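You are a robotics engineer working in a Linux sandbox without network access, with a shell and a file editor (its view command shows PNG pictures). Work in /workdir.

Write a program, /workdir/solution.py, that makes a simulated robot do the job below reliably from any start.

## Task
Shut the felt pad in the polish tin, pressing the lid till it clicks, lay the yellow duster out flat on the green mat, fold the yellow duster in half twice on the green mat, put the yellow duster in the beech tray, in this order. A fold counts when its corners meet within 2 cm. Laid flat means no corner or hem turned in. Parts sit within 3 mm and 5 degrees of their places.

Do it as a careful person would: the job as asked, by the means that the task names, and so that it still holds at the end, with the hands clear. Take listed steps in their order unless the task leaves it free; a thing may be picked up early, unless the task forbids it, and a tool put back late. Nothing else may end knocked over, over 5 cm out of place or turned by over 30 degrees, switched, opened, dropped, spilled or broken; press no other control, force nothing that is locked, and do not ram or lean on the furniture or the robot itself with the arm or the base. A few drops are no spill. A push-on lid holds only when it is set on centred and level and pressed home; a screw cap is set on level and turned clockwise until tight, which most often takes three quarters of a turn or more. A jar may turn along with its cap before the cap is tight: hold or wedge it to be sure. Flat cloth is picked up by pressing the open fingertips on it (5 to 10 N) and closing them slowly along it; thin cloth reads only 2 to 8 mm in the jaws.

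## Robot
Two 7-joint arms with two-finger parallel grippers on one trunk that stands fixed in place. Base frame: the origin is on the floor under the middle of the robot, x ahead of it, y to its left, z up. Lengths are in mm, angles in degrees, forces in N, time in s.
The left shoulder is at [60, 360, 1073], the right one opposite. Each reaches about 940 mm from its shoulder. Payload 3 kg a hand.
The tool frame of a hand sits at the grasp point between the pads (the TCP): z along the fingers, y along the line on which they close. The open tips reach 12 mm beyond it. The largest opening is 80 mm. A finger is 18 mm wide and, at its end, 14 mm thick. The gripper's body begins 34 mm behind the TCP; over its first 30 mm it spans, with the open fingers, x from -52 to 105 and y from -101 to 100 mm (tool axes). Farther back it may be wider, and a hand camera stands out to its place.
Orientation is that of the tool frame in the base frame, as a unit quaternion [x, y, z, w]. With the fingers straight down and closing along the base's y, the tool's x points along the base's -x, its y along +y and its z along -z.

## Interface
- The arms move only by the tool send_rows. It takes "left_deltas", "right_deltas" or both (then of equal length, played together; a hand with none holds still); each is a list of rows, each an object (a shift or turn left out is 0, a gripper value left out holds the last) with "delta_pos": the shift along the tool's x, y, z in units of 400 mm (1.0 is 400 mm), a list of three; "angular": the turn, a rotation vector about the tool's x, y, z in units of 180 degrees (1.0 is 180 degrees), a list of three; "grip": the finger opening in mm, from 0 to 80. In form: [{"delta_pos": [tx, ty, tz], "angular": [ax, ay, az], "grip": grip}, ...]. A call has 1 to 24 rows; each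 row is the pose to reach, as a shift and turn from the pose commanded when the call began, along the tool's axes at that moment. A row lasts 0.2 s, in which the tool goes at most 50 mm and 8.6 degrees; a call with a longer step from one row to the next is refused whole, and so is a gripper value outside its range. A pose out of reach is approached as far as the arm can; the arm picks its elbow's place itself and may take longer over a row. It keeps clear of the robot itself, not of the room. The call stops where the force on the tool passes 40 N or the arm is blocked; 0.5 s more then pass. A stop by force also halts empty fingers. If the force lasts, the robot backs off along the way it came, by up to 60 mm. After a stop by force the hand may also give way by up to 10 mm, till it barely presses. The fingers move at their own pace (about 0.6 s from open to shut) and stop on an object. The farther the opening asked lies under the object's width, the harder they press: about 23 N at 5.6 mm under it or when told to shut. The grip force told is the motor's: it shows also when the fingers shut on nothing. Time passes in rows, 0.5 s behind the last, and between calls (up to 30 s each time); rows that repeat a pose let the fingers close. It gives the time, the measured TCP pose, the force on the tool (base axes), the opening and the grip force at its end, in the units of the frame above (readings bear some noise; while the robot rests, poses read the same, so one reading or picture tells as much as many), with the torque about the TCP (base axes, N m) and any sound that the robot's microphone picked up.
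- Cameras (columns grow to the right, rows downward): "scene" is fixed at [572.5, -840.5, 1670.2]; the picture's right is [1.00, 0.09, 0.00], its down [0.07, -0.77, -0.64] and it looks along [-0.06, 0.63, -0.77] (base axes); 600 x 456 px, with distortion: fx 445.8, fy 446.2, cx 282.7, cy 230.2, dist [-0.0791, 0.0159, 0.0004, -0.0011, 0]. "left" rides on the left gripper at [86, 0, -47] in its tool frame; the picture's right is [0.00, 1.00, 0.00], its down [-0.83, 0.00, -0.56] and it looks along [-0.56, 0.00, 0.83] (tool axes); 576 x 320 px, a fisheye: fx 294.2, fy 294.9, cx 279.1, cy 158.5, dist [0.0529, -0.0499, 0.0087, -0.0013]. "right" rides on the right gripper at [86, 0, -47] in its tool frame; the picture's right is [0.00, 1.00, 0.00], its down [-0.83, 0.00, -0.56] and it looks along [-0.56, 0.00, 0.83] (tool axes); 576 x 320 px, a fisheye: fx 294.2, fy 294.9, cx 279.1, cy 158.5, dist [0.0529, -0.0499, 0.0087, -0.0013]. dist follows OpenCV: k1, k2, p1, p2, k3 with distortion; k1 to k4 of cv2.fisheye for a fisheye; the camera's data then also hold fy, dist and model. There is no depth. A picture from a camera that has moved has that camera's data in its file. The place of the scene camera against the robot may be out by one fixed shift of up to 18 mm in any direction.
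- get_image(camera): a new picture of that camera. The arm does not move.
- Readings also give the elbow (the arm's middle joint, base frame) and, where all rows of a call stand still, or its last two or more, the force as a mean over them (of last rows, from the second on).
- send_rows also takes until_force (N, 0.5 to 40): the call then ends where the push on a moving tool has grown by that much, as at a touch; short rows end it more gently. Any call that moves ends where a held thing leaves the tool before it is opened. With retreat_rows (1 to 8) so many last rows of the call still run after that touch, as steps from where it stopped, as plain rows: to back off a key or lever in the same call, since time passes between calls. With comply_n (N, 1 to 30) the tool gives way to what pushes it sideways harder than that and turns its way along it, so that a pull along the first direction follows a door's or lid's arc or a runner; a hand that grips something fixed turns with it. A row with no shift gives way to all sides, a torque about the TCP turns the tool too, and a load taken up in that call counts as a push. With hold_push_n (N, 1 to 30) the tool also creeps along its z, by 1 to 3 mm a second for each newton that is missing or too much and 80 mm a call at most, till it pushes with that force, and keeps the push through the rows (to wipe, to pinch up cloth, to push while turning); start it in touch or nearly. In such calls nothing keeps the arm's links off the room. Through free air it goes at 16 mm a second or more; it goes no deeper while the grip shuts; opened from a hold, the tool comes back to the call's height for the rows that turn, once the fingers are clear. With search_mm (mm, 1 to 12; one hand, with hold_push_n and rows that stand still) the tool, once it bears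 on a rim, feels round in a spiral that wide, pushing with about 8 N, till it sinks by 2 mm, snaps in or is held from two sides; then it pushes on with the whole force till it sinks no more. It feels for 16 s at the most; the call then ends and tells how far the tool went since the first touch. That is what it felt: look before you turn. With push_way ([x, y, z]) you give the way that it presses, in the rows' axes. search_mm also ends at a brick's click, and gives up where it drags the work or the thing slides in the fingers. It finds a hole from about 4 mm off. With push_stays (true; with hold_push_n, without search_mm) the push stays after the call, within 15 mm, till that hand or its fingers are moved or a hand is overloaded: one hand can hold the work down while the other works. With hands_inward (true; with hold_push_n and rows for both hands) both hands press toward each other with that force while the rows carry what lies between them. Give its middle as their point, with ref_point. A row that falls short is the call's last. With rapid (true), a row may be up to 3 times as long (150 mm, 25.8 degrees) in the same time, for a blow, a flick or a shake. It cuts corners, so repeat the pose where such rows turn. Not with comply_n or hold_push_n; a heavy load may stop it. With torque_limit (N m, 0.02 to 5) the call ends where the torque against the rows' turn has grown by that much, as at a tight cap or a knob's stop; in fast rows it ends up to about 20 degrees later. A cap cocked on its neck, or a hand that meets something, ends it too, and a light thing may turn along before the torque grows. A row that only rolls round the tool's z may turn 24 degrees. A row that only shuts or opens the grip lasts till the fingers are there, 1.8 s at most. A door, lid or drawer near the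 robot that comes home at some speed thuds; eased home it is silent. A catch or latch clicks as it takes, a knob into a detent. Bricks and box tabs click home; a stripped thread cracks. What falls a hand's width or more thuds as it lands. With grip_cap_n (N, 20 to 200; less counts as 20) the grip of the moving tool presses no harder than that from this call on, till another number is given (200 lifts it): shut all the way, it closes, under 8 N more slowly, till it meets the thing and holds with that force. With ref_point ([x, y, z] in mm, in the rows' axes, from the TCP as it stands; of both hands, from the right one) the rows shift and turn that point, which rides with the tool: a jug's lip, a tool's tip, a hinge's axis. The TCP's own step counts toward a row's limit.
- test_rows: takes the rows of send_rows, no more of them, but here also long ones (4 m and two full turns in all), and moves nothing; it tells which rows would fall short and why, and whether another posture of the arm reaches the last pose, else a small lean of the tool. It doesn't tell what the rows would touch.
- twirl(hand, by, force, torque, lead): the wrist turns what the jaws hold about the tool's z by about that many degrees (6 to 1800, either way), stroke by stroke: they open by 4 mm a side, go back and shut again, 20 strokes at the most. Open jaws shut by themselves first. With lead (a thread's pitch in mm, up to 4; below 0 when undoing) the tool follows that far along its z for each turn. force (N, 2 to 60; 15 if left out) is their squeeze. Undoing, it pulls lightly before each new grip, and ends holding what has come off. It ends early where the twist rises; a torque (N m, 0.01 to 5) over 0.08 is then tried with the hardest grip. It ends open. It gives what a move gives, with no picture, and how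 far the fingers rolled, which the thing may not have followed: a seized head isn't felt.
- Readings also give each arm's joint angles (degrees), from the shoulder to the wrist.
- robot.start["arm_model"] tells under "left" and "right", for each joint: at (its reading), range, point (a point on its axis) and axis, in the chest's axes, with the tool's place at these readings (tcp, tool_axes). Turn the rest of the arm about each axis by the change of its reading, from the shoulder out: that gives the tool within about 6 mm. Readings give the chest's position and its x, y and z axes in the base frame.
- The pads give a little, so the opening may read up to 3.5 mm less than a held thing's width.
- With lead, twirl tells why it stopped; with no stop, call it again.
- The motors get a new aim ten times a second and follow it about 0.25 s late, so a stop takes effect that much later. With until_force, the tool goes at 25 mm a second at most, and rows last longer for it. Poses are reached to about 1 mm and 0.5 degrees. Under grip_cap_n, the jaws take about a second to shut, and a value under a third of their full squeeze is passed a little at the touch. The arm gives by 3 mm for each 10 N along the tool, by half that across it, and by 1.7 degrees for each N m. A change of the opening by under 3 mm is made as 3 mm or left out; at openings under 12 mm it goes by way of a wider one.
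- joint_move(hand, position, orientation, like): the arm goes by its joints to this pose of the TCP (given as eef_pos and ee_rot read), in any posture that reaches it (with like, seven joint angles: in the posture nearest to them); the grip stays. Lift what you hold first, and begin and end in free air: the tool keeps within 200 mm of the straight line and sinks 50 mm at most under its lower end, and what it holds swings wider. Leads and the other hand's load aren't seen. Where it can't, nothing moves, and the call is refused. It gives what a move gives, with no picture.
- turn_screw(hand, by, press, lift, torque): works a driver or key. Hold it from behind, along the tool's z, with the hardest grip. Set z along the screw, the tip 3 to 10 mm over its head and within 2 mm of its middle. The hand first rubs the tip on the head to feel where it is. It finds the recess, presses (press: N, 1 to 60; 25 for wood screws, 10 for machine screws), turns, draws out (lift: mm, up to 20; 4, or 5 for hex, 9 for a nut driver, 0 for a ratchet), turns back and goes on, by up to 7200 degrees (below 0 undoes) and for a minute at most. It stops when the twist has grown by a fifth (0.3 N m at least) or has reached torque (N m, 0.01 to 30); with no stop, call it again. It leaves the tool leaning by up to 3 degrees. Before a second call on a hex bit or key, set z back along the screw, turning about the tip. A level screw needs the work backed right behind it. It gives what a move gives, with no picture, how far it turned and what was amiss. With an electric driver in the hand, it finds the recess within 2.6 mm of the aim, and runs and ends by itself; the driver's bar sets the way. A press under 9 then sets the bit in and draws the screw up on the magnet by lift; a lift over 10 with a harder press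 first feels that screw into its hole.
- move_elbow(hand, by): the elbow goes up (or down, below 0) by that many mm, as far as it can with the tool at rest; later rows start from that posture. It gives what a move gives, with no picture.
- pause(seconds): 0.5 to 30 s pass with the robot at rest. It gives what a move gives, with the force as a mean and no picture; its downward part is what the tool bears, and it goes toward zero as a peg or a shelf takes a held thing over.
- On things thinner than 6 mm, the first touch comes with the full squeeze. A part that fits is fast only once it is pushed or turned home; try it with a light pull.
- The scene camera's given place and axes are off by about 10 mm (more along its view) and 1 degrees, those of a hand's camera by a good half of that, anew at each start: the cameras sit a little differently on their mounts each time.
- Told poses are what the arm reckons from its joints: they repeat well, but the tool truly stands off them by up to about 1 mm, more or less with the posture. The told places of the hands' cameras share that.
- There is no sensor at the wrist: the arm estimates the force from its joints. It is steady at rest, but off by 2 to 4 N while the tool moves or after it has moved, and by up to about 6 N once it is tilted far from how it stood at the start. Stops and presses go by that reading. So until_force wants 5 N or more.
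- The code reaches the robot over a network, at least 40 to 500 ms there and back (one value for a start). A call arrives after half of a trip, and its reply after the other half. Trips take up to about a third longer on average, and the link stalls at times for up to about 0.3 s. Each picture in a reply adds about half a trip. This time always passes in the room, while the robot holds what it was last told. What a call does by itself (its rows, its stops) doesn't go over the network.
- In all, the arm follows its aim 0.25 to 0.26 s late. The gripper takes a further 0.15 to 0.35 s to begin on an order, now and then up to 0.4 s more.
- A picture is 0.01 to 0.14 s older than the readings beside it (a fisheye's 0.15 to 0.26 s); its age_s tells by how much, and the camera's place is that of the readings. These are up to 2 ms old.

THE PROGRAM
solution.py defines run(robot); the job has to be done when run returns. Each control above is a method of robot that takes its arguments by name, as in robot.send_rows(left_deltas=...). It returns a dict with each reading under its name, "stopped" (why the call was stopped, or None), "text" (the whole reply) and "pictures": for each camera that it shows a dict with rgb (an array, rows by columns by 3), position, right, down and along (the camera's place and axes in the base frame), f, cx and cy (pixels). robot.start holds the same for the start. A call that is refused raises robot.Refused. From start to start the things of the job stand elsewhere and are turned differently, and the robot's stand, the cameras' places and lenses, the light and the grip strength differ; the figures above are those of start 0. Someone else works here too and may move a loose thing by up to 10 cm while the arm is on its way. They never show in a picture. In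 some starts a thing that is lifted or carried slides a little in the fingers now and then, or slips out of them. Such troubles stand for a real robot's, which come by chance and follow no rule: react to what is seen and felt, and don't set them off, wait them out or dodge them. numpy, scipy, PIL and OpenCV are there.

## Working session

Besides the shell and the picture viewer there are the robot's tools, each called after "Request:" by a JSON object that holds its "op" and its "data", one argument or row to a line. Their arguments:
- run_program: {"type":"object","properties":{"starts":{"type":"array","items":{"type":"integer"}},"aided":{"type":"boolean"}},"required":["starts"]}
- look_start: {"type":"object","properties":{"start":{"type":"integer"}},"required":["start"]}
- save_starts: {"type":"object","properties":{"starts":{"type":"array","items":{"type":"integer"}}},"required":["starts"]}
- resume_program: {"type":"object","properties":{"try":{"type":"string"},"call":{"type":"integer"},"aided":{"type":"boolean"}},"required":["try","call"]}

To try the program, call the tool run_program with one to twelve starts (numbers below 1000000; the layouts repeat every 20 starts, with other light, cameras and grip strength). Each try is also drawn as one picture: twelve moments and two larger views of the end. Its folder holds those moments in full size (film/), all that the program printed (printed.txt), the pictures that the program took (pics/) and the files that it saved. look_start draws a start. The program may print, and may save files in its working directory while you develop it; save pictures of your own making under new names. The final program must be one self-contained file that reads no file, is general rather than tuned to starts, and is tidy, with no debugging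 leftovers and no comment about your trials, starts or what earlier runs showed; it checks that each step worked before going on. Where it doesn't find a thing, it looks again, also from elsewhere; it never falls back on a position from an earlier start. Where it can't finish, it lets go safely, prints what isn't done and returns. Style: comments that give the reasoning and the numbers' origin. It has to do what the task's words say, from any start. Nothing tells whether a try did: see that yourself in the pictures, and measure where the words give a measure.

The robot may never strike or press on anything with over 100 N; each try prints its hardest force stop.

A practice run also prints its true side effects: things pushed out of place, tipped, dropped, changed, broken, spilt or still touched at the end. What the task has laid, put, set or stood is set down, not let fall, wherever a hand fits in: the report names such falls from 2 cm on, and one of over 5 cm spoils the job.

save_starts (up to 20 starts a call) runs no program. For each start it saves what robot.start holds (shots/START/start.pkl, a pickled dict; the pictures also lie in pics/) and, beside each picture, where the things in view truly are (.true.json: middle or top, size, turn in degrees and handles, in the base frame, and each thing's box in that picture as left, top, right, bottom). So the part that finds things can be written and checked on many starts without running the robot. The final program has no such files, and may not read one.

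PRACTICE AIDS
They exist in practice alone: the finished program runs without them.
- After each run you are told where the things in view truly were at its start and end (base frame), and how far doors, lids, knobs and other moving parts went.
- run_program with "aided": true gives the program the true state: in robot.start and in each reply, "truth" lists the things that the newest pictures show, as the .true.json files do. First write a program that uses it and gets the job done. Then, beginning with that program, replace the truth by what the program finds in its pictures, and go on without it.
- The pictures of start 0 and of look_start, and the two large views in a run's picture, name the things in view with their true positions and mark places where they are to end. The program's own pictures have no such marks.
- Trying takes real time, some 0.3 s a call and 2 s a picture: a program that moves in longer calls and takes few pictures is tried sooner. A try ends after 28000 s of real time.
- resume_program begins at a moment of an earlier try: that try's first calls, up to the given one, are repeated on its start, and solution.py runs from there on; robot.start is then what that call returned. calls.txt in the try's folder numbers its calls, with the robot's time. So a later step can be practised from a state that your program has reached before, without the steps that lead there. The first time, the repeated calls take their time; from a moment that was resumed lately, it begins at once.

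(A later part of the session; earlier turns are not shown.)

```bash
cd /workdir; sed -n 401,790p fin/d_job.py
```

```text
            self.tin_home = tin
            self.carry_tin(spot)
        if out:
            self.tray_way_home = out[-2::-1] + [tray]
            self.slide_tray(out)

    def put_back(self):
        if self.tray_way_home:
            route, self.tray_way_home = self.tray_way_home, []
            self.slide_tray(route)
        if self.tin_home is not None:
            place, self.tin_home = self.tin_home, None
            self.carry_tin(place)

    def push_board(self):
        """Nudge the board's nearer end out of the lane with shut fingers. It mostly turns, so its middle moves little."""
        board = self.see_board()
        need = self.lane[1] + 175 - board.corners()[:, 1].min()
        if need > 5:
            along = -np.sign(board.angle) * (140 if abs(board.angle) > 8 else 60)
            spot = board.centre - BOARD[1] / 2 * board.across + along * board.along + (BENCH + TIP + 7) * Z
            start = Aim(spot - 30 * board.across, board.angle - 180, pitch=20, grip=0)     # leaning, to reach a far end
            # The corner moves a sixth more than the spot that is pushed.
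            end = start._replace(at=spot + (0.85 * need - FINGER) * board.across)
            self.arms.move({'left': start.shifted(90 * Z)}, {'left': start})
            self.arms.move({'left': end}, step=10)
            self.arms.move({'left': end.shifted(-10 * board.across)}, {'left': end.shifted(100 * Z - 10 * board.across)})

    # ------------------------------------------------------------ handling cloth

    def land(self, aims):
        """Set the fingertips on the cloth."""
        for hand in set(HANDS) - set(aims):
            self.stand_aside(hand, aims[other(hand)].at)
        self.arms.move({hand: aim.shifted(110 * Z) for hand, aim in aims.items()},
                       {hand: aim.shifted(30 * Z) for hand, aim in aims.items()}, within=2)
        self.arms.move(aims, step=10, within=5)

    def press(self, hands, force, *stages, step=25.0, grips=(None,) * 3):
        """Press with that force: first on the spot, through the given openings, then along the level stages."""
        poses = {hand: self.arms.pose(hand) for hand in hands}
        rows = [{hand: pose._replace(grip=grip) for hand, pose in poses.items()} for grip in grips]
        level = [{hand: aim._replace(at=flat(aim.at) + poses[hand].at[2] * Z) for hand, aim in stage.items()} for stage in stages]
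        if level:
            rows += self.arms.rows(level, step, 7.5)
        try:
            self.arms.play(rows[:24], hold_push_n=force)
        except Stopped:
            return                 # the push overshot; what that leaves undone shows in the jaws or in the next picture
        if len(rows) > 24:
            self.press(hands, force, stages[-1], step=step, grips=(None,))

    def slide(self, hand, start, *ends):
        """Two fingertips pressed on the cloth drag it along, and turn it, without creasing it."""
        self.land({hand: start})
        for end in ends:
            self.press([hand], 5, {hand: end})
        self.arms.lift([hand], 60)

    def pinch(self, aims, what):
        """Gather a ridge under each hand, first with the least force that does, so as to leave lower layers alone."""
        for force in (5, 7, 7, 8):
            self.land(aims)
            self.press(HANDS, force, grips=(None, None, None, 0))
            self.arms.play([{hand: self.arms.pose(hand).shifted(2 * Z)._replace(grip=0) for hand in HANDS}] * 2)
            if min(map(self.arms.opening, HANDS)) > 1:
                return
            self.spread()
        raise Unfinished(f'{what} could not be pinched')

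    def spread(self):
        """Opening under pressure flattens the pinched ridges."""
        self.press(HANDS, 6, grips=(0,) * 6 + (46, 46))
        self.arms.lift(HANDS, 50)

    def hem_aim(self, hand, x, y, high, roll, grip):
        """A hand that holds hems beside the other one; a positive roll points its fingers away from the robot.

        The wrists lean apart by 20 degrees in all for the hands to fit side by side; the more cramped one leans less."""
        lean = 10.2 + SIDE[hand] * (1.8 - np.clip(self.hem_line / 10, -4, 4))
        return upright(hand, np.array([x, y, BENCH + high]), grip=grip)._replace(roll=roll * SIDE[hand], pitch=-lean)

    def hook(self, ys, layers):
        """Lift all layers by their hems, which jut out over the bench's edge; a pinch from above gets the top one only.

        The fingers lean by 20 degrees toward the bench, as far as the arms go so near the trunk. The outer
        one dips under the overhang, comes up along the edge, and stays put while the inner one shuts on it.
        It rises as soon as it meets the hems, since they stick to its pad and would be bent under by a level push.
        Returns 0 if all layers came along. If not, they are laid back, and it returns how much farther they should jut out."""
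        def stage(x, z, opening=76, grip=None, roll=20):
            """The outer fingertip x inside the edge and z above the bench."""
            aims = {}
            for hand, y in ys.items():
                aim = self.hem_aim(hand, self.edge + x, y, z, roll, opening if grip is None else grip)
                aims[hand] = aim.shifted(aim.turn().apply([0, SIDE[hand] * opening / 2, -TIP]))
            return aims

        # The elbows swing out while the hands are well apart, and once more when they have come together.
        for place in ([170, 150, 260], [125, 40, 220]):
            for hand, y in ys.items():
                ready = upright(hand, np.array([self.edge, y, BENCH]) + place * np.array([1, SIDE[hand], 1]))
                self.arms.fly(hand, ready, 20)
                self.arms.swing(hand, ready)
        self.arms.move(stage(45, 70))
        self.arms.move(stage(-29, 25), stage(-29, -15), step=20, within=1)
        self.arms.move(stage(-10, -15), step=4, within=5)
        self.arms.move(stage(-2.5, -5), stage(3, 4), stage(9, 11), step=3, within=5)
        self.arms.play([stage(9, 11, opening) for opening in np.linspace(76, 13, 12)] + [stage(9, 11, 4, 0)] * 3, grip_cap_n=40)
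        self.arms.grip(HANDS, 0)
        lifting = [stage(9, 11, 4, 0), stage(28, 48, 4, 0), stage(92, 100, 4, 0, 10)]
        # A layer reads a little over 1 mm; a drooping hem that stands crosswise between the pads reads 13 mm.
        crosswise = max(map(self.arms.opening, ys)) > 9
        if min(map(self.arms.opening, ys)) > 0.9 * layers and not crosswise:
            self.arms.move(*lifting, step=12, within=10)
            # One layer that is doubled reads like two, but the missed one then still lies at the edge, in view of
            # the lifted hands. The short packet of four layers hangs across that view.
            if layers > 2 or all(self.look(hand).shows('yellow', plane([self.edge + 12, y], 12, BENCH + 3, 2.0)).mean() < 0.15
                                 for hand, y in ys.items()):
                return 0
            self.arms.move(*lifting[::-1], step=12, within=5)
        self.arms.play([stage(9, 11, opening) for opening in np.linspace(13, 76, 12)])
        self.arms.move(stage(-20, 11), step=6, within=10)
        self.arms.move(stage(-20, 50), stage(45, 90), stage(110, 130, roll=0), within=10)
        return -4 if crosswise else 3

    def turn_duster(self, hand, turn, x, high):
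        """Turn the folded duster anticlockwise where it has most room, then slide it to x on the line for hooking."""
        box, goal = Box.around(self.outline, -turn), np.array([x, self.hem_line, 0])
        pivot = np.array([box.centre[0], self.lane[1] - 8, 0])
        ahead = turn - 90                      # a half turn is shared between both ends of the wrist's range
        start = upright(hand, box.centre + (ON_CLOTH + high - 3) * Z, box.angle + ahead, 80 if box.long > 200 else 60)
        self.slide(hand, start, start._replace(at=pivot), upright(hand, pivot, ahead), upright(hand, goal, ahead))
        self.see_duster(goal, high)

    def take_hems(self, loose, high):
        """Draw the folded duster over the bench's near edge and hook it. Its loose corners are on the side `loose`.

        The hands hold 18 mm inside those corners, and as near the other side as leaves them room, 105 mm apart.
        Returns the hands' y, and how far it jutted out."""
        asides = {hand: SIDE[hand] * (58 if hand == loose else 47) for hand in HANDS}

        def ends():
            box = Box.around(self.outline)
            rim = self.outline - box.centre
            line = (rim @ box.along)[abs(rim @ box.across - asides[loose]) < 8]
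            return box, line.min(), line.max()

        _, near, far = ends()
        span, slides, overhang = far - near, 0, FINGER         # hems that jut out much farther than that droop
        for _ in range(10):
            # A hem that droops looks shorter from above than it is; the far end then tells the truth.
            box, near, far = ends()
            jut = self.edge - box.centre[0] - min(near, far - span)
            # Slack in the cloth swallows small slides, so each further one has more leeway.
            if abs(jut - overhang) < 2 + slides and abs(box.centre[1] - self.hem_line) < 15 and abs(box.angle) < 2 + slides / 2:
                ys = {hand: box.centre[1] + aside for hand, aside in asides.items()}
                farther = self.hook(ys, 2 if span > 0.75 * CLOTH else 4)
                if not farther:
                    return ys, jut
                place, overhang, slides = box.centre, np.clip(overhang + farther, 10, 22), 0
            else:
                # Pulled by its leading part, the cloth stays taut and its layers together.
                lead = np.sign(jut - overhang) * max(0, box.long / 2 - 95)
                start = upright('left', box.centre + lead * box.along + (ON_CLOTH + high - 3) * Z, box.angle, 80 if box.long > 200 else 60)
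                place, slides = np.array([box.centre[0] + jut - overhang, self.hem_line, 0]), slides + 1
                self.slide('left', start, upright('left', place + lead * X))
            self.see_duster(place, high)
        raise Unfinished('all layers of the duster could not be hooked')

    # ------------------------------------------------------------ the duster

    def fetch_duster(self):
        """The duster lies in a Z-shaped pleat along the board. Drag it onto the mat and turn it across the lane."""
        board = self.see_board()
        strip = Box.around(self.see_duster(board.centre + 50 * Y, BOARD_HIGH + 2))
        # Both fingertips, 47 mm from the TCP, are to bear on the board, and on the pleat where it has three layers.
        spots = [(abs(along) + 3 * abs(across - 12), strip.centre + along * strip.along + across * strip.across)
                 for along in range(-110, 111, 5) for across in range(-15, 21, 5)]
        spots = [(cost + 20 * max(0, 10 + max(board.gap(spot + end * strip.along) for end in (-47, 47))), spot) for cost, spot in spots]
        spot = min(spots, key=lambda choice: choice[0])[1]
        self.land({'left': upright('left', spot + (ON_CLOTH + BOARD_HIGH + 1) * Z, strip.angle, 80)})
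        brink = upright('left', spot - (BOARD[1] / 2 + 22 + (spot - board.centre) @ board.across) * board.across, board.angle)
        self.press(['left'], 5, {'left': brink})
        self.arms.move({'left': brink.shifted((ON_CLOTH + 2) * Z)}, step=5, within=5)
        self.press(['left'], 5, {'left': brink.shifted(-60 * board.across)})
        self.press(['left'], 5, {'left': upright('left', self.lane + [(spot - strip.centre) @ strip.along, -30, 0])})
        self.arms.lift(['left'], 60)
        strip = Box.around(self.see_duster(self.lane, 6))
        if self.mat.gap(strip.centre) > -60:
            raise Unfinished('the duster did not come off the board')
        self.push_board()

        # The pleat's upper hem faces left. A quarter turn makes it face away from the robot, with the lower
        # hem, which runs 9.5 degrees off the outline, square to the lane at the mat's near side.
        goal = self.lane - 140 * X
        for attempt in range(3):
            if attempt and length(strip.centre - goal) < 10 and abs(strip.angle + 99.5) < 3:
                break
            halfway = [] if attempt else [upright('left', self.lane, (strip.angle - 99.5) / 2).shifted(-12 * X)]
            self.slide('left', upright('left', strip.centre + 12 * strip.across + (ON_CLOTH + 1) * Z, strip.angle, 80),
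                       *halfway, upright('left', goal + 12 * X, -99.5))
            strip = Box.around(self.see_duster(goal, 6), -100)
        return strip

    def lay_flat(self):
        self.open_pleat(self.fetch_duster())
        for attempt in range(5):
            if attempt:
                self.lay_again(attempt == 1 and area(self.outline) < 0.7 * CLOTH ** 2)
            if self.smooth():
                return
        raise Unfinished('the duster does not lie flat')

    def along_hem(self, x, high, roll=0):
        """Both hands on a hem that runs across the lane, x beyond its middle. They hold 30 mm inside the corners, with 4 mm of slack."""
        return {hand: upright(hand, self.lane + [x, 120 * SIDE[hand], ON_CLOTH + high], grip=0)._replace(roll=roll * SIDE[hand])
                for hand in HANDS}

    def lay_hem(self, side, *way):
        """Carry the hem along the way and lay it on the mat's far (1) or near (-1) side.

        The fingers come down pointing outward, and the hem with them, so that it does not land under the cloth."""
        self.arms.move(*way, self.along_hem(67 * side, 80, 25 * side), self.along_hem(114 * side, 35, 32 * side), step=30, within=10)
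        self.arms.move(self.along_hem(111 * side, 10, 32 * side), self.along_hem(109 * side, 8), step=8, turn=5, within=8)
        self.spread()

    def open_pleat(self, strip):
        """Pinch the top layer 30 mm inside both ends of its hem, and carry that hem over in an arc."""
        # Places on the pleat are measured from the end of its lower hem, along that hem and across it.
        origin = strip.centre - 125 * strip.along - 51 * strip.across
        along, across = heading(strip.angle + 9.5), heading(strip.angle + 99.5)
        aims = {hand: upright(hand, origin + s * along + t * across + (ON_CLOTH + 1) * Z, bearing(across), 38)
                for hand, (s, t) in zip(HANDS, ((-8, 36), (232, 24)))}
        self.pinch(aims, 'the top layer of the duster')
        self.lay_hem(1, {hand: aim.shifted(29 * X - 4 * Y + 74 * Z)._replace(grip=0) for hand, aim in aims.items()},
                     self.along_hem(-18, 115, 10))

    def lay_again(self, still_pleated):
        """What is turned in or pleated falls open when the duster hangs from the two corners of a hem that lies free."""
        corners = corners_of(self.outline)
        if still_pleated:
            # Only the right hand pinches over three layers. If it got them all, the left hem is the free one.
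            side, left, right = -1, 2, 3
        else:
            # A corner that is turned in lies nearest to the middle; the hem across from it is taken.
            worst = np.argmin(np.linalg.norm(corners - Box.around(self.outline).centre, axis=1))
            side, left, right = (1, 2, 1) if worst in (0, 3) else (-1, 3, 0)
        hem = unit(corners[left] - corners[right])
        aims = {hand: upright(hand, corners[end] + 29 * (side * left_of(hem) - SIDE[hand] * hem) + ON_CLOTH * Z, bearing(hem) - 90, 38)
                for hand, end in zip(HANDS, (left, right))}
        if still_pleated:          # turned any other way, the left hand would gather the fold beside it too
            aims['left'] = self.along_hem(105, 0)['left']._replace(grip=38)
        self.pinch(aims, 'a hem of the duster')
        # 265 mm of cloth hang from the hands, so it has to touch down that far from where the hem will land.
        start = next(x for x in range(170, 0, -5) if all(spare_reach(*item) > 8 for item in self.along_hem(-x * side, 285).items()))
        self.arms.move({hand: aim.shifted(200 * Z)._replace(grip=0) for hand, aim in aims.items()},
                       self.along_hem(0, 320), self.along_hem(-start * side, 285), step=20, within=10)
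        self.arms.rest(2)          # until it has stopped swinging
        self.arms.move(self.along_hem((12 - start) * side, 255), self.along_hem(-60 * side, 205), step=10, within=10)
        self.lay_hem(side, self.along_hem(10 * side, 150, 10 * side))

    def smooth(self):
        """Shut fingertips draw opposite corners to their places on the mat, one diagonal after the other.

        They aim 4 mm too far, and slip by that once the diagonal is taut. Returns whether the duster lies flat;
        what is turned in is only dragged along."""
        square = Box(self.lane, 0, CLOTH + 6, CLOTH + 6).corners()
        for stroke in range(9):
            outline = self.see_duster(self.lane)
            corners, blunt = corners_of(outline), blunt_corners(outline)
            if not blunt and is_flat(outline, np.clip(stroke + 1, 3, 9)) and max(map(self.mat.gap, corners)) < -2:
                return True
            # Ripples take up to a fifth of the area, and a stroke along each diagonal draws most of them out.
            if area(outline) < (0.7 if stroke < 2 else 0.9) * CLOTH ** 2 or blunt and stroke > 2 or stroke == 8:
                return False
            ends = {'left': 3, 'right': 1} if stroke % 2 else {'left': 2, 'right': 0}
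            way = unit(corners[ends['left']] - corners[ends['right']])
            aims = {hand: upright(hand, corners[end] - 32 * SIDE[hand] * way + ON_CLOTH * Z, grip=0) for hand, end in ends.items()}
            self.land(aims)
            self.press(HANDS, 5, {hand: aims[hand].shifted(square[end] - corners[end]) for hand, end in ends.items()}, step=4)
            self.arms.lift(HANDS, 60)

    def fold_once(self):
        """Lifted by its middle line the duster hangs in two equal halves. Laid down in a drag, they stay so."""
        corners = corners_of(self.outline)
        # The half that ends on top comes out 8 mm longer unless the pinch is 4 mm beyond the middle.
        middles = {'left': corners[2:].mean(axis=0) + 4 * X, 'right': corners[:2].mean(axis=0) + 4 * X}
        way = unit(middles['left'] - middles['right'])
        self.pinch({hand: upright(hand, middle - 22 * SIDE[hand] * way + (ON_CLOTH - 1) * Z, bearing(way) - 90, 44)
                    for hand, middle in middles.items()}, 'the middle of the duster')
        half = length(middles['left'] - middles['right']) / 2 - 22

        def stage(x, high, grip=0):
            return {hand: upright(hand, self.lane + [x, half * SIDE[hand], BENCH + high], grip=grip) for hand in HANDS}

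        far = next(x for x in range(175, 0, -5) if all(spare_reach(*item) > 8 for item in stage(x, 175).items()))
        self.arms.move(stage((corners.mean(axis=0) - self.lane)[0], 190), stage(far, 175), step=25, within=10)
        if min(map(self.arms.opening, HANDS)) < 0.8:
            raise Unfinished('the duster slipped from a hand')
        self.arms.move(stage(80, 132), stage(-45, 35), stage(-75, 20), step=20, within=10)
        self.arms.move(stage(-80, 22, 30), stage(-85, 30, 30), stage(-90, 70, 30), step=10, within=10)
        if not is_even(self.see_duster(self.lane, 4), CLOTH / 2 + 1):
            raise Unfinished('the corners of the first fold do not meet')

    def fold_twice(self):
        """Turn the half-folded duster end on to the robot, hook both layers of its near end and carry them over."""
        self.turn_duster('left', 90, Box.around(self.outline).centre[0], 4)
        ys, jut = self.take_hems('left', 4)
        _, far_folded, far_open, _ = corners_of(self.outline)
        far = (far_open[0] + far_folded[0]) / 2
        skew = far_open[1] - 10 - ys['left']           # the loose corners stand 10 mm out from the left hand's line

        def stage(x, high, roll, grip=0):
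            return {hand: self.hem_aim(hand, x, y + 2.5 * SIDE[hand] + skew, high, roll, grip) for hand, y in ys.items()}

        # The fingers roll over with the hems, which then end 17 mm beyond the TCP and as much again as they jutted out.
        end = far - 17 - jut
        self.arms.move(stage(far - 160, 120, 0), stage(far - 90, 100, -10),
                       stage(end - 8, 55, -20), stage(end, 30, -20), step=20, within=2)
        self.arms.move(stage(end + 7, 32, -20, 20), stage(end + 22, 45, -20, 30), stage(end + 35, 90, -15, 30), step=10, within=10)
        # The outer layer's way round the others makes an even packet 5 mm longer than half the duster.
        if not is_even(self.see_duster(np.array([far - CLOTH / 4, self.hem_line, 0]), 6), CLOTH / 2 + 5):
            raise Unfinished('the corners of the second fold do not meet')

    def put_in_tray(self):
        """Hook the packet by both ends of its four hems, so that no corner can droop, and lay it into the tray in a drag."""
        self.turn_duster('right', 180, self.edge + 130, 6)
        over, self.tray_way_home = self.tray_moves
        self.slide_tray(over)
        ys, _ = self.take_hems('right', 6)
        tray, middle = self.tray, Box.around(self.outline).centre[1]

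        def stage(x, y, high, roll=0, grip=0):
            """The middle of the hems at x and y, and so high above the bench."""
            return {hand: self.hem_aim(hand, x, y + ys[hand] - middle + 1.5 * SIDE[hand], high, roll, grip) for hand in HANDS}

        x, y, _ = tray.centre
        self.arms.move(stage(self.edge + 100, middle, 160), stage(self.edge + 130, middle, 210), stage(x + 95, y, 210), step=20, within=10)
        if min(map(self.arms.opening, HANDS)) < 1:
            raise Unfinished('the duster slipped from a hand')
        # The fold touches down just inside the far wall. The slope is gentle enough to keep the layers taut.
        self.arms.move(stage(x + 95, y, 162), stage(x + 62, y, 140), stage(x + 16, y, 95, 10),
                       stage(x - 25, y, 50, 20), stage(x - 47, y, 30, 20), step=12, within=10)
        self.arms.move(stage(x - 52, y, 34, 20, 24), stage(x - 62, y, 50, 20, 34), stage(x - 55, y, 80, 10, 34), step=10, within=10)
        self.arms.move(stage(x + 40, y + 40, 160, 0, 34), step=20, within=20)
        packet = Box.around(self.see_duster(tray.centre, TRAY_FLOOR + 6))
        if max(abs(packet.long - CLOTH / 2), abs(packet.wide - CLOTH / 2)) > 28 or max(map(tray.gap, packet.corners())) > 0:
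            raise Unfinished('the duster does not lie folded within the tray')

    # ------------------------------------------------------------ ending

    def let_go(self):
        """Set down what is held, cloth included, and clear the hands."""
        if self.held:
            self.free_right_hand()
        holding = [hand for hand in HANDS if 0.8 < self.arms.opening(hand) < 10]
        if holding:
            self.arms.move({hand: self.arms.pose(hand).shifted(-max(0, self.arms.pose(hand).at[2] - BENCH - 45) * Z)
                            for hand in holding}, step=15, within=20)
        self.arms.grip(HANDS, 40)
        for hand in HANDS:
            self.arms.rise(hand, BENCH + 140)


def run(robot):
    job = Job(robot)
    steps = [('find the mat', job.survey), ('put the pad in the tin', job.put_pad_in_tin), ('shut the tin', job.shut_tin),
             ('clear the mat', job.make_room), ('lay the duster flat', job.lay_flat), ('fold it once', job.fold_once),
             ('fold it again', job.fold_twice), ('put it in the tray', job.put_in_tray),
             ('put back what was moved aside', job.put_back)]
    for index, (_, step) in enumerate(steps):
        try:
            step()
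        except (Unfinished, robot.Refused) as trouble:
            print(f'Stopped: {trouble}. Not done: ' + ', '.join(name for name, _ in steps[index:]) + '.')
            try:
                job.let_go()
                job.put_back()
            except (Unfinished, robot.Refused) as trouble:
                print(f'Could not tidy up: {trouble}.')
            return
    print('Done.')
```

```bash
cd /workdir; cp -r fin fin_v075; sh dev/mk.sh fin/a_head.py fin/b_robot.py fin/c_vision.py fin/d_job.py; wc solution.py; grep -n "truth\|open(" solution.py; python3 -m pyflakes solution.py 2>&1 | head; cat dev/shim.py | head -80
```

```text
 1354  9197 71753 solution.py
1123:            # A hem that droops looks shorter from above than it is; the far end then tells the truth.
python3.13: No module named pyflakes

# ---- development shim: records pictures, truth and calls
import pickle, builtins, sys, traceback
_LOG = open('log.txt', 'w')
def log(*a): builtins.print(*a, file=_LOG, flush=True)
np.set_printoptions(precision=1, suppress=True, linewidth=170)
def _where():
    fs = [f for f in traceback.extract_stack()[:-2] if f.filename.endswith('solution.py') or 'solution' in f.filename]
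    return [f.name for f in fs if f.name not in ('run', '_run', 'shot', 'look', 'play', 'move', 'feel', 'grip', 'lift', 'call', '<module>', 'attempt', 'persist', 'view', 'search', 'step', 'finder', '<lambda>', '<listcomp>', '<dictcomp>', '<genexpr>', '_move', '_play', '_survey')]
def _plain(v): return ('Box', v.__dict__) if isinstance(v, Box) else [_plain(x) for x in v] if isinstance(v, list) else v
class Spy:
    def __init__(s, r): s.r, s.start, s.Refused, s.n, s.k, s.truth = r, r.start, r.Refused, 0, 0, {}; s.note(r.start)
    def note(s, out):
        for t in out.get('truth') or []: s.truth[t['name'] + ('T' if 'top' in t else '')] = t
    def __getattr__(s, name):
        def call(**kw):
            out = getattr(s.r, name)(**kw); s.k += 1; s.note(out); w = _where()
            if name == 'get_image':
                s.n += 1; tag = '-'.join(w[-2:]) or 'x'
                pickle.dump((out['pictures'][kw['camera']], out.get('truth')), open(f'p{s.n:02d}_{tag}.pkl', 'wb'))
                d = s.truth.get('yellow duster')
                try: pickle.dump({k: _plain(v) for k, v in JOB.__dict__.items() if k not in ('arms', 'held') and not callable(v)}, open(f's{s.n:02d}.pk', 'wb'))
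                except Exception as e: log('nostate', e)
                log(f'#{s.k} PIC p{s.n:02d}_{tag}', kw['camera'], d and (np.int_(d['own_corners']).tolist(), d['lies_open'], d['top_z']))
            elif name == 'send_rows':
                hs = [h for h in HANDS if h + '_deltas' in kw]
                log(f"#{s.k} t={out['time']} {'/'.join(w[-2:])} n={len(kw[hs[0] + '_deltas'])}", {k: v for k, v in kw.items() if 'deltas' not in k} or '',
                    *[f"{h[0]} {out[h + '_eef_pos']} F{np.int_(np.round(out[h + '_contact_force'])).tolist()} o{out[h + '_opening']}" + (f" q{np.int_(out[h + '_joint angles']).tolist()}" if {'hook', 'fold_twice', 'put_in_tray'} & set(w[-2:]) else '') for h in hs],
                    out['stopped'] or '', out.get('heard') or '', [l[:150] for l in out['text'].split('\n') if 'reach' in l or 'short' in l] or '')
            elif name == 'joint_move': log(f"#{s.k} joint_move", kw['hand'], np.int_(out[kw['hand'] + '_joint angles']).tolist())
            return out
        return call
_init = Job.__init__
def _keep(self, robot):
    global JOB
    JOB = self; _init(self, robot)
Job.__init__ = _keep
_run = run
def run(robot):
    global SPY
    SPY = Spy(robot); _run(SPY)
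```

Request:
{"op": "run_program", "data": {
  "starts": [302,304,307,309,310,312,314,317,300,301],
  "aided": false
}}

```text
start 302: the program ran to its end; ended at 518 s after 323 calls; force stops 0; side effects: none; picture: runs/076_start302/film.png
truly, at the start (base frame, mm): polish tin middle [648.0, -237.0, 760.0], turned -177.0 degrees; felt pad middle [789.0, -361.0, 749.0], turned 129.0 degrees; red tin lid middle [789.0, -214.0, 748.0], turned 75.0 degrees; yellow duster middle [517.0, 312.0, 758.0], its own corners [[400.0, 253.0, 743.0], [348.0, 319.0, 741.0], [640.0, 371.0, 746.0], [684.0, 299.0, 744.0]], 36% lying open; green mat top [538.0, 0.0, 740.0], turned -90.0 degrees; beech tray top [462.0, -288.0, 746.0], turned -80.0 degrees; polished walnut board middle [607.0, 222.0, 750.0], turned -108.0 degrees; beech tray middle [462.0, -288.0, 753.0], turned -80.0 degrees; raised ash panel middle [563.0, 485.0, 808.0], turned -90.0 degrees; raised ash panel middle [633.0, 485.0, 808.0], turned -90.0 degrees; oak end rail middle [418.0, 460.0, 750.0], turned -91.0 degrees
truly, at the end (base frame, mm): polish tin middle [648.0, -239.0, 760.0], turned -178.0 degrees; red tin lid middle [648.0, -239.0, 778.0], turned 74.0 degrees; yellow duster middle [462.0, -284.0, 751.0], its own corners [[400.0, -365.0, 753.0], [397.0, -364.0, 751.0], [396.0, -366.0, 747.0], [397.0, -359.0, 747.0]], 27% lying open; green mat top [538.0, 0.0, 740.0], turned -90.0 degrees; beech tray top [462.0, -287.0, 746.0], turned -80.0 degrees; polished walnut board middle [607.0, 254.0, 750.0], turned -100.0 degrees; raised ash panel middle [563.0, 485.0, 808.0], turned -90.0 degrees; oak end rail middle [418.0, 460.0, 750.0], turned -91.0 degrees; raised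 ash panel middle [633.0, 485.0, 808.0], turned -90.0 degrees; beech tray middle [462.0, -287.0, 753.0], turned -80.0 degrees; oak double grooved rail middle [418.0, 530.0, 750.0], turned -88.0 degrees
Done.

start 304: the program ran to its end; ended at 618 s after 342 calls; force stops 0; side effects: none; picture: runs/076_start304/film.png
truly, at the start (base frame, mm): polish tin middle [816.0, -486.0, 760.0], turned -64.0 degrees; felt pad middle [892.0, -272.0, 749.0], turned 143.0 degrees; red tin lid middle [689.0, -586.0, 748.0], turned 69.0 degrees; yellow duster middle [569.0, 218.0, 755.0], its own corners [[449.0, 163.0, 741.0], [400.0, 226.0, 741.0], [692.0, 273.0, 743.0], [737.0, 203.0, 753.0]], 38% lying open; green mat top [588.0, -100.0, 740.0], turned -90.0 degrees; beech tray top [566.0, -325.0, 746.0], turned -69.0 degrees; polished walnut board middle [705.0, 117.0, 750.0], turned -109.0 degrees; oak end rail middle [468.0, 360.0, 750.0], turned -91.0 degrees; raised ash panel middle [613.0, 385.0, 808.0], turned -90.0 degrees; raised ash panel middle [683.0, 385.0, 808.0], turned -90.0 degrees
truly, at the end (base frame, mm): polish tin middle [818.0, -486.0, 760.0], turned -65.0 degrees; red tin lid middle [818.0, -486.0, 778.0], turned 69.0 degrees; yellow duster middle [564.0, -324.0, 751.0], its own corners [[524.0, -418.0, 752.0], [521.0, -419.0, 750.0], [521.0, -422.0, 749.0], [522.0, -417.0, 747.0]], 27% lying open; green mat top [588.0, -100.0, 740.0], turned -90.0 degrees; beech tray top [565.0, -324.0, 746.0], turned -69.0 degrees; raised ash panel middle [613.0, 385.0, 808.0], turned -90.0 degrees; oak end rail middle [468.0, 360.0, 750.0], turned -91.0 degrees; polished walnut board middle [707.0, 154.0, 750.0], turned -100.0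 degrees; raised ash panel middle [683.0, 385.0, 808.0], turned -90.0 degrees; oak double grooved rail middle [468.0, 430.0, 750.0], turned -88.0 degrees; beech tray middle [565.0, -324.0, 753.0], turned -69.0 degrees; oak end rail middle [468.0, 500.0, 750.0], turned -85.0 degrees
Done.

start 307: the program ran to its end; ended at 490 s after 325 calls; force stops 0; side effects: none; picture: runs/076_start307/film.png
truly, at the start (base frame, mm): polish tin middle [642.0, -272.0, 760.0], turned -67.0 degrees; felt pad middle [783.0, -171.0, 749.0], turned 77.0 degrees; red tin lid middle [829.0, -429.0, 748.0], turned -153.0 degrees; yellow duster middle [524.0, 240.0, 765.0], its own corners [[401.0, 184.0, 761.0], [354.0, 247.0, 759.0], [649.0, 301.0, 774.0], [696.0, 228.0, 761.0]], 37% lying open; green mat top [538.0, -50.0, 740.0], turned -90.0 degrees; beech tray top [449.0, -334.0, 746.0], turned -82.0 degrees; beech tray middle [449.0, -334.0, 753.0], turned -82.0 degrees; polished walnut board middle [555.0, 231.0, 750.0], turned -93.0 degrees; raised ash panel middle [633.0, 435.0, 808.0], turned -90.0 degrees; raised ash panel middle [563.0, 435.0, 808.0], turned -90.0 degrees
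truly, at the end (base frame, mm): polish tin middle [643.0, -273.0, 760.0], turned -67.0 degrees; red tin lid middle [643.0, -273.0, 778.0], turned -148.0 degrees; yellow duster middle [451.0, -335.0, 751.0], its own corners [[385.0, -413.0, 752.0], [379.0, -411.0, 749.0], [382.0, -416.0, 749.0], [386.0, -411.0, 747.0]], 27% lying open; green mat top [538.0, -50.0, 740.0], turned -90.0 degrees; beech tray top [450.0, -334.0, 746.0], turned -82.0 degrees; polished walnut board middle [555.0, 231.0, 750.0], turned -93.0 degrees; raised ash panel middle [563.0, 435.0, 808.0], turned -90.0 degrees; oak end rail middle [418.0, 410.0, 750.0], turned -91.0 degrees; raised ash panel middle [633.0, 435.0, 808.0], turned -90.0 degrees; beech tray middle [450.0, -334.0, 753.0], turned -82.0 degrees; oak double grooved rail middle [418.0, 480.0, 750.0], turned -88.0 degrees; oak end rail middle [418.0, 550.0, 750.0], turned -85.0 degrees
Done.

start 309: the program ran to its end; ended at 585 s after 334 calls; force stops 0; side effects: none; picture: runs/076_start309/film.png
truly, at the start (base frame, mm): polish tin middle [825.0, -203.0, 760.0], turned 124.0 degrees; felt pad middle [878.0, -327.0, 749.0], turned 42.0 degrees; red tin lid middle [808.0, -504.0, 748.0], turned -78.0 degrees; yellow duster middle [567.0, 180.0, 759.0], its own corners [[451.0, 122.0, 741.0], [397.0, 184.0, 741.0], [690.0, 242.0, 772.0], [739.0, 171.0, 761.0]], 37% lying open; green mat top [588.0, -100.0, 740.0], turned -90.0 degrees; beech tray top [521.0, -360.0, 746.0], turned -72.0 degrees; polished walnut board middle [701.0, 149.0, 750.0], turned -95.0 degrees; oak end rail middle [468.0, 360.0, 750.0], turned -91.0 degrees; raised ash panel middle [613.0, 385.0, 808.0], turned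 -90.0 degrees; raised ash panel middle [683.0, 385.0, 808.0], turned -90.0 degrees
truly, at the end (base frame, mm): polish tin middle [828.0, -202.0, 760.0], turned 124.0 degrees; red tin lid middle [828.0, -202.0, 778.0], turned -75.0 degrees; yellow duster middle [522.0, -362.0, 751.0], its own corners [[474.0, -453.0, 753.0], [471.0, -452.0, 750.0], [471.0, -454.0, 749.0], [472.0, -451.0, 747.0]], 27% lying open; green mat top [588.0, -100.0, 740.0], turned -90.0 degrees; beech tray top [521.0, -360.0, 746.0], turned -72.0 degrees; polished walnut board middle [701.0, 149.0, 750.0], turned -95.0 degrees; oak end rail middle [468.0, 360.0, 750.0], turned -91.0 degrees; raised ash panel middle [613.0, 385.0, 808.0], turned -90.0 degrees; beech tray middle [521.0, -360.0, 753.0], turned -72.0 degrees; raised ash panel middle [683.0, 385.0, 808.0], turned -90.0 degrees; oak double grooved rail middle [468.0, 430.0, 750.0], turned -88.0 degrees
Done.

start 310: the program ran to its end; ended at 600 s after 330 calls; force stops 0; side effects: none; picture: runs/076_start310/film.png
truly, at the start (base frame, mm): polish tin middle [582.0, -373.0, 760.0], turned -51.0 degrees; felt pad middle [704.0, -296.0, 749.0], turned -123.0 degrees; red tin lid middle [755.0, -384.0, 748.0], turned 90.0 degrees; yellow duster middle [467.0, 292.0, 764.0], its own corners [[344.0, 233.0, 761.0], [297.0, 298.0, 759.0], [591.0, 354.0, 770.0], [639.0, 281.0, 761.0]], 37% lying open; green mat top [488.0, 0.0, 740.0], turned -90.0 degrees; beech tray top [407.0, -306.0, 746.0], turned -89.0 degrees; beech tray middle [407.0, -306.0, 753.0], turned -89.0 degrees; polished walnut board middle [490.0, 244.0, 750.0], turned -93.0 degrees
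truly, at the end (base frame, mm): polish tin middle [584.0, -373.0, 760.0], turned -51.0 degrees; red tin lid middle [584.0, -373.0, 778.0], turned 91.0 degrees; yellow duster middle [406.0, -307.0, 751.0], its own corners [[334.0, -381.0, 752.0], [329.0, -378.0, 750.0], [330.0, -380.0, 749.0], [333.0, -377.0, 747.0]], 27% lying open; green mat top [488.0, 0.0, 740.0], turned -90.0 degrees; beech tray top [407.0, -306.0, 746.0], turned -89.0 degrees; polished walnut board middle [490.0, 244.0, 750.0], turned -93.0 degrees; raised ash panel middle [513.0, 485.0, 808.0], turned -90.0 degrees; beech tray middle [407.0, -306.0, 753.0], turned -89.0 degrees; raised ash panel middle [583.0, 485.0, 808.0], turned -90.0 degrees; oak end rail middle [368.0, 460.0, 750.0], turned -91.0 degrees; oak double grooved rail middle [368.0, 530.0, 750.0], turned -88.0 degrees
Done.

start 312: the program ran to its end; ended at 500 s after 330 calls; force stops 0; side effects: none; picture: runs/076_start312/film.png
truly, at the start (base frame, mm): polish tin middle [669.0, -341.0, 760.0], turned -66.0 degrees; felt pad middle [711.0, -245.0, 749.0], turned 4.0 degrees; red tin lid middle [873.0, -263.0, 748.0], turned 30.0 degrees; yellow duster middle [575.0, 294.0, 764.0], its own corners [[454.0, 234.0, 761.0], [405.0, 297.0, 760.0], [698.0, 359.0, 764.0], [747.0, 288.0, 761.0]], 38% lying open; green mat top [588.0, 0.0, 740.0], turned -90.0 degrees; beech tray top [491.0, -263.0, 746.0], turned -92.0 degrees; polished walnut board middle [594.0, 247.0, 750.0], turned -95.0 degrees; beech tray middle [491.0, -263.0, 753.0], turned -92.0 degrees; raised ash panel middle [613.0, 485.0, 808.0], turned -90.0 degrees; raised ash panel middle [683.0, 485.0, 808.0], turned -90.0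 degrees; oak end rail middle [468.0, 460.0, 750.0], turned -91.0 degrees
truly, at the end (base frame, mm): polish tin middle [670.0, -341.0, 760.0], turned -67.0 degrees; red tin lid middle [670.0, -341.0, 778.0], turned 34.0 degrees; yellow duster middle [487.0, -264.0, 751.0], its own corners [[409.0, -332.0, 751.0], [407.0, -331.0, 750.0], [406.0, -330.0, 749.0], [408.0, -329.0, 747.0]], 26% lying open; green mat top [588.0, 0.0, 740.0], turned -90.0 degrees; beech tray top [488.0, -263.0, 746.0], turned -93.0 degrees; polished walnut board middle [594.0, 247.0, 750.0], turned -95.0 degrees; oak end rail middle [468.0, 460.0, 750.0], turned -91.0 degrees; raised ash panel middle [613.0, 485.0, 808.0], turned -90.0 degrees; beech tray middle [488.0, -263.0, 753.0], turned -93.0 degrees; raised ash panel middle [683.0, 485.0, 808.0], turned -90.0 degrees; oak double grooved rail middle [468.0, 530.0, 750.0], turned -88.0 degrees; oak end rail middle [468.0, 600.0, 750.0], turned -85.0 degrees
Done.

start 314: the program ran to its end; ended at 528 s after 312 calls; force stops 0; side effects: none; picture: runs/076_start314/film.png
truly, at the start (base frame, mm): polish tin middle [737.0, -304.0, 760.0], turned -5.0 degrees; felt pad middle [654.0, -307.0, 749.0], turned 3.0 degrees; red tin lid middle [792.0, -419.0, 748.0], turned -10.0 degrees; yellow duster middle [570.0, 238.0, 758.0], its own corners [[451.0, 179.0, 760.0], [400.0, 233.0, 741.0], [691.0, 305.0, 763.0], [742.0, 235.0, 761.0]], 36% lying open; green mat top [588.0, -50.0, 740.0], turned -90.0 degrees; beech tray top [494.0, -393.0, 746.0], turned -88.0 degrees; beech tray middle [494.0, -393.0, 753.0], turned -88.0 degrees; polished walnut board middle [652.0, 173.0, 750.0], turned -73.0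 degrees; raised ash panel middle [613.0, 435.0, 808.0], turned -90.0 degrees
truly, at the end (base frame, mm): polish tin middle [739.0, -304.0, 760.0], turned -5.0 degrees; red tin lid middle [739.0, -304.0, 778.0], turned -10.0 degrees; yellow duster middle [495.0, -396.0, 751.0], its own corners [[425.0, -472.0, 752.0], [422.0, -469.0, 750.0], [418.0, -469.0, 749.0], [421.0, -467.0, 747.0]], 27% lying open; green mat top [588.0, -50.0, 740.0], turned -90.0 degrees; beech tray top [493.0, -395.0, 746.0], turned -88.0 degrees; polished walnut board middle [651.0, 204.0, 750.0], turned -80.0 degrees; oak end rail middle [468.0, 410.0, 750.0], turned -91.0 degrees; raised ash panel middle [613.0, 435.0, 808.0], turned -90.0 degrees; beech tray middle [493.0, -395.0, 753.0], turned -88.0 degrees; raised ash panel middle [683.0, 435.0, 808.0], turned -90.0 degrees; oak double grooved rail middle [468.0, 480.0, 750.0], turned -88.0 degrees
Done.

start 317: the program ran to its end; ended at 643 s after 347 calls; force stops 0; side effects: none; picture: runs/076_start317/film.png
truly, at the start (base frame, mm): polish tin middle [813.0, -56.0, 760.0], turned 124.0 degrees; felt pad middle [731.0, -191.0, 749.0], turned -73.0 degrees; red tin lid middle [673.0, -357.0, 748.0], turned 119.0 degrees; yellow duster middle [568.0, 391.0, 764.0], its own corners [[447.0, 329.0, 761.0], [397.0, 391.0, 761.0], [690.0, 456.0, 773.0], [740.0, 386.0, 761.0]], 38% lying open; green mat top [588.0, 100.0, 740.0], turned -90.0 degrees; beech tray top [522.0, -141.0, 746.0], turned -108.0 degrees; polished walnut board middle [573.0, 358.0, 750.0], turned -75.0 degrees
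truly, at the end (base frame, mm): polish tin middle [817.0, -54.0, 760.0], turned 124.0 degrees; red tin lid middle [817.0, -54.0, 778.0], turned 126.0 degrees; yellow duster middle [522.0, -144.0, 751.0], its own corners [[428.0, -186.0, 751.0], [426.0, -184.0, 750.0], [425.0, -183.0, 749.0], [428.0, -182.0, 747.0]], 27% lying open; green mat top [588.0, 100.0, 740.0], turned -90.0 degrees; beech tray top [523.0, -141.0, 746.0], turned -108.0 degrees; polished walnut board middle [573.0, 366.0, 750.0], turned -77.0 degrees; oak end rail middle [468.0, 560.0, 750.0], turned -91.0 degrees; raised ash panel middle [613.0, 585.0, 808.0], turned -90.0 degrees; raised ash panel middle [683.0, 585.0, 808.0], turned -90.0 degrees; beech tray middle [523.0, -141.0, 753.0], turned -108.0 degrees; oak double grooved rail middle [468.0, 630.0, 750.0], turned -88.0 degrees; oak end rail middle [468.0, 700.0, 750.0], turned -85.0 degrees
Trying again: the lid is not in the jaws.
Done.

start 300: the program ran to its end; ended at 498 s after 310 calls; force stops 0; side effects: none; picture: runs/076_start300/film.png
truly, at the start (base frame, mm): polish tin middle [829.0, -361.0, 760.0], turned -110.0 degrees; felt pad middle [713.0, -320.0, 749.0], turned -162.0 degrees; red tin lid middle [707.0, -504.0, 748.0], turned 170.0 degrees; yellow duster middle [519.0, 266.0, 761.0], its own corners [[399.0, 205.0, 761.0], [348.0, 266.0, 761.0], [641.0, 329.0, 749.0], [691.0, 262.0, 761.0]], 37% lying open; green mat top [538.0, -50.0, 740.0], turned -90.0 degrees; beech tray top [441.0, -396.0, 746.0], turned -89.0 degrees; beech tray middle [441.0, -396.0, 753.0], turned -89.0 degrees; polished walnut board middle [527.0, 191.0, 750.0], turned -87.0 degrees
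truly, at the end (base frame, mm): polish tin middle [833.0, -361.0, 760.0], turned -110.0 degrees; red tin lid middle [833.0, -361.0, 778.0], turned 172.0 degrees; yellow duster middle [440.0, -396.0, 751.0], its own corners [[367.0, -464.0, 753.0], [363.0, -465.0, 750.0], [360.0, -468.0, 749.0], [364.0, -464.0, 747.0]], 27% lying open; green mat top [538.0, -50.0, 740.0], turned -90.0 degrees; beech tray top [440.0, -396.0, 746.0], turned -89.0 degrees; polished walnut board middle [527.0, 194.0, 750.0], turned -88.0 degrees; raised ash panel middle [563.0, 435.0, 808.0], turned -90.0 degrees; oak end rail middle [418.0, 410.0, 750.0], turned -91.0 degrees; raised ash panel middle [633.0, 435.0, 808.0], turned -90.0 degrees; beech tray middle [440.0, -396.0, 753.0], turned -89.0 degrees; oak double grooved rail middle [418.0, 480.0, 750.0], turned -88.0 degrees
Done.

start 301: the program ran to its end; ended at 565 s after 329 calls; force stops 0; side effects: none; picture: runs/076_start301/film.png
truly, at the start (base frame, mm): polish tin middle [684.0, -244.0, 760.0], turned 18.0 degrees; felt pad middle [670.0, -432.0, 749.0], turned -178.0 degrees; red tin lid middle [686.0, -353.0, 748.0], turned 117.0 degrees; yellow duster middle [523.0, 222.0, 765.0], its own corners [[390.0, 195.0, 761.0], [358.0, 270.0, 761.0], [658.0, 253.0, 774.0], [687.0, 171.0, 761.0]], 37% lying open; green mat top [488.0, 0.0, 740.0], turned -90.0 degrees; beech tray top [422.0, -323.0, 746.0], turned -76.0 degrees; polished walnut board middle [523.0, 223.0, 750.0], turned -103.0 degrees; raised ash panel middle [583.0, 485.0, 808.0], turned -90.0 degrees; raised ash panel middle [513.0, 485.0, 808.0], turned -90.0 degrees
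truly, at the end (base frame, mm): polish tin middle [684.0, -243.0, 760.0], turned 18.0 degrees; red tin lid middle [684.0, -243.0, 778.0], turned 118.0 degrees; yellow duster middle [421.0, -325.0, 751.0], its own corners [[365.0, -412.0, 751.0], [361.0, -409.0, 750.0], [361.0, -411.0, 749.0], [360.0, -407.0, 747.0]], 27% lying open; green mat top [488.0, 0.0, 740.0], turned -90.0 degrees; beech tray top [421.0, -324.0, 746.0], turned -76.0 degrees; polished walnut board middle [521.0, 248.0, 750.0], turned -97.0 degrees; raised ash panel middle [513.0, 485.0, 808.0], turned -90.0 degrees; beech tray middle [421.0, -324.0, 753.0], turned -76.0 degrees; raised ash panel middle [583.0, 485.0, 808.0], turned -90.0 degrees; oak end rail middle [368.0, 460.0, 750.0], turned -91.0 degrees; oak double grooved rail middle [368.0, 530.0, 750.0], turned -88.0 degrees
Done.
```

View /workdir/runs/076_start304/film.png

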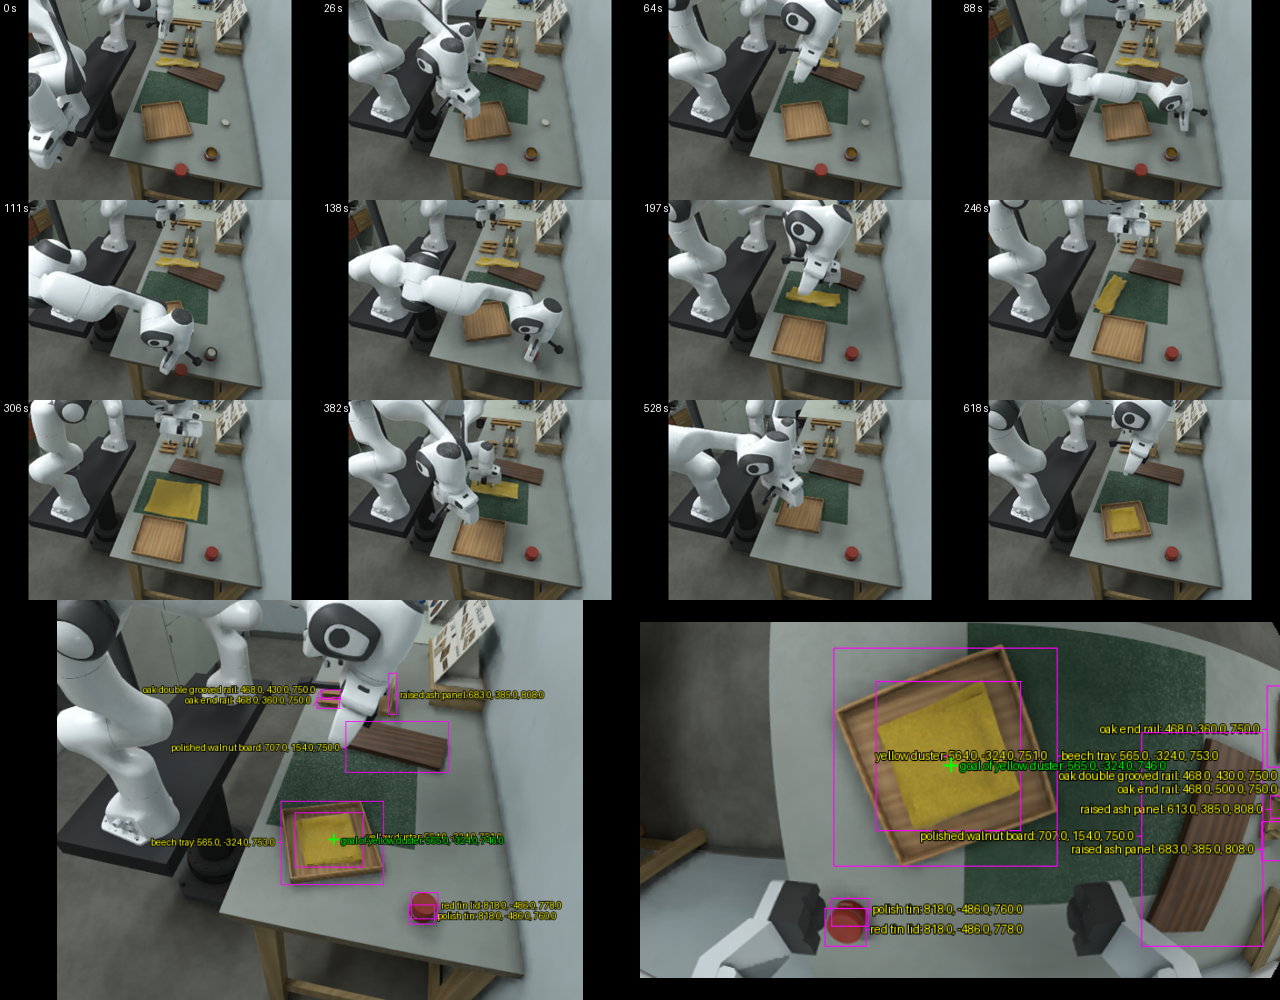

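```bash
cd /workdir; ls runs/076_start304 runs/076_start304/film; ls runs/076_start304/pics | head -100 | tr '\n' ' '; cat runs/076_start317/printed.txt
```

```text
runs/076_start304:
calls.txt
film
film.png
pics
printed.txt
solution.py

runs/076_start304/film:
00_0s.png
01_26s.png
02_64s.png
03_88s.png
04_111s.png
05_138s.png
06_197s.png
07_246s.png
08_306s.png
09_382s.png
10_528s.png
11_618s.png
000_left.json 000_left.png 000_right.json 000_right.png 000_scene.json 000_scene.png 003_left.json 003_left.png 006_right.json 006_right.png 011_left.json 011_left.png 015_left.json 015_left.png 018_left.json 018_left.png 022_left.json 022_left.png 026_left.json 026_left.png 031_right.json 031_right.png 035_right.json 035_right.png 038_right.json 038_right.png 042_right.json 042_right.png 046_right.json 046_right.png 050_right.json 050_right.png 053_right.json 053_right.png 057_right.json 057_right.png 060_right.json 060_right.png 066_right.json 066_right.png 076_right.json 076_right.png 083_right.json 083_right.png 089_right.json 089_right.png 094_right.json 094_right.png 105_right.json 105_right.png 119_right.json 119_right.png 122_left.json 122_left.png 127_right.json 127_right.png 131_right.json 131_right.png 142_right.json 142_right.png 146_left.json 146_left.png 149_left.json 149_left.png 164_right.json 164_right.png 169_left.json 169_left.png 186_right.json 186_right.png 203_right.json 203_right.png 217_right.json 217_right.png 228_right.json 228_right.png 243_right.json 243_right.png 255_left.json 255_left.png 264_left.json 264_left.png 274_left.json 274_left.png 293_left.json 293_left.png 295_right.json 295_right.png 304_left.json 304_left.png 318_left.json 318_left.png 321_right.json 321_right.png 333_right.json 333_right.png 343_left.json 343_left.png 351_left.json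 351_left.png Trying again: the lid is not in the jaws.
Done.
```

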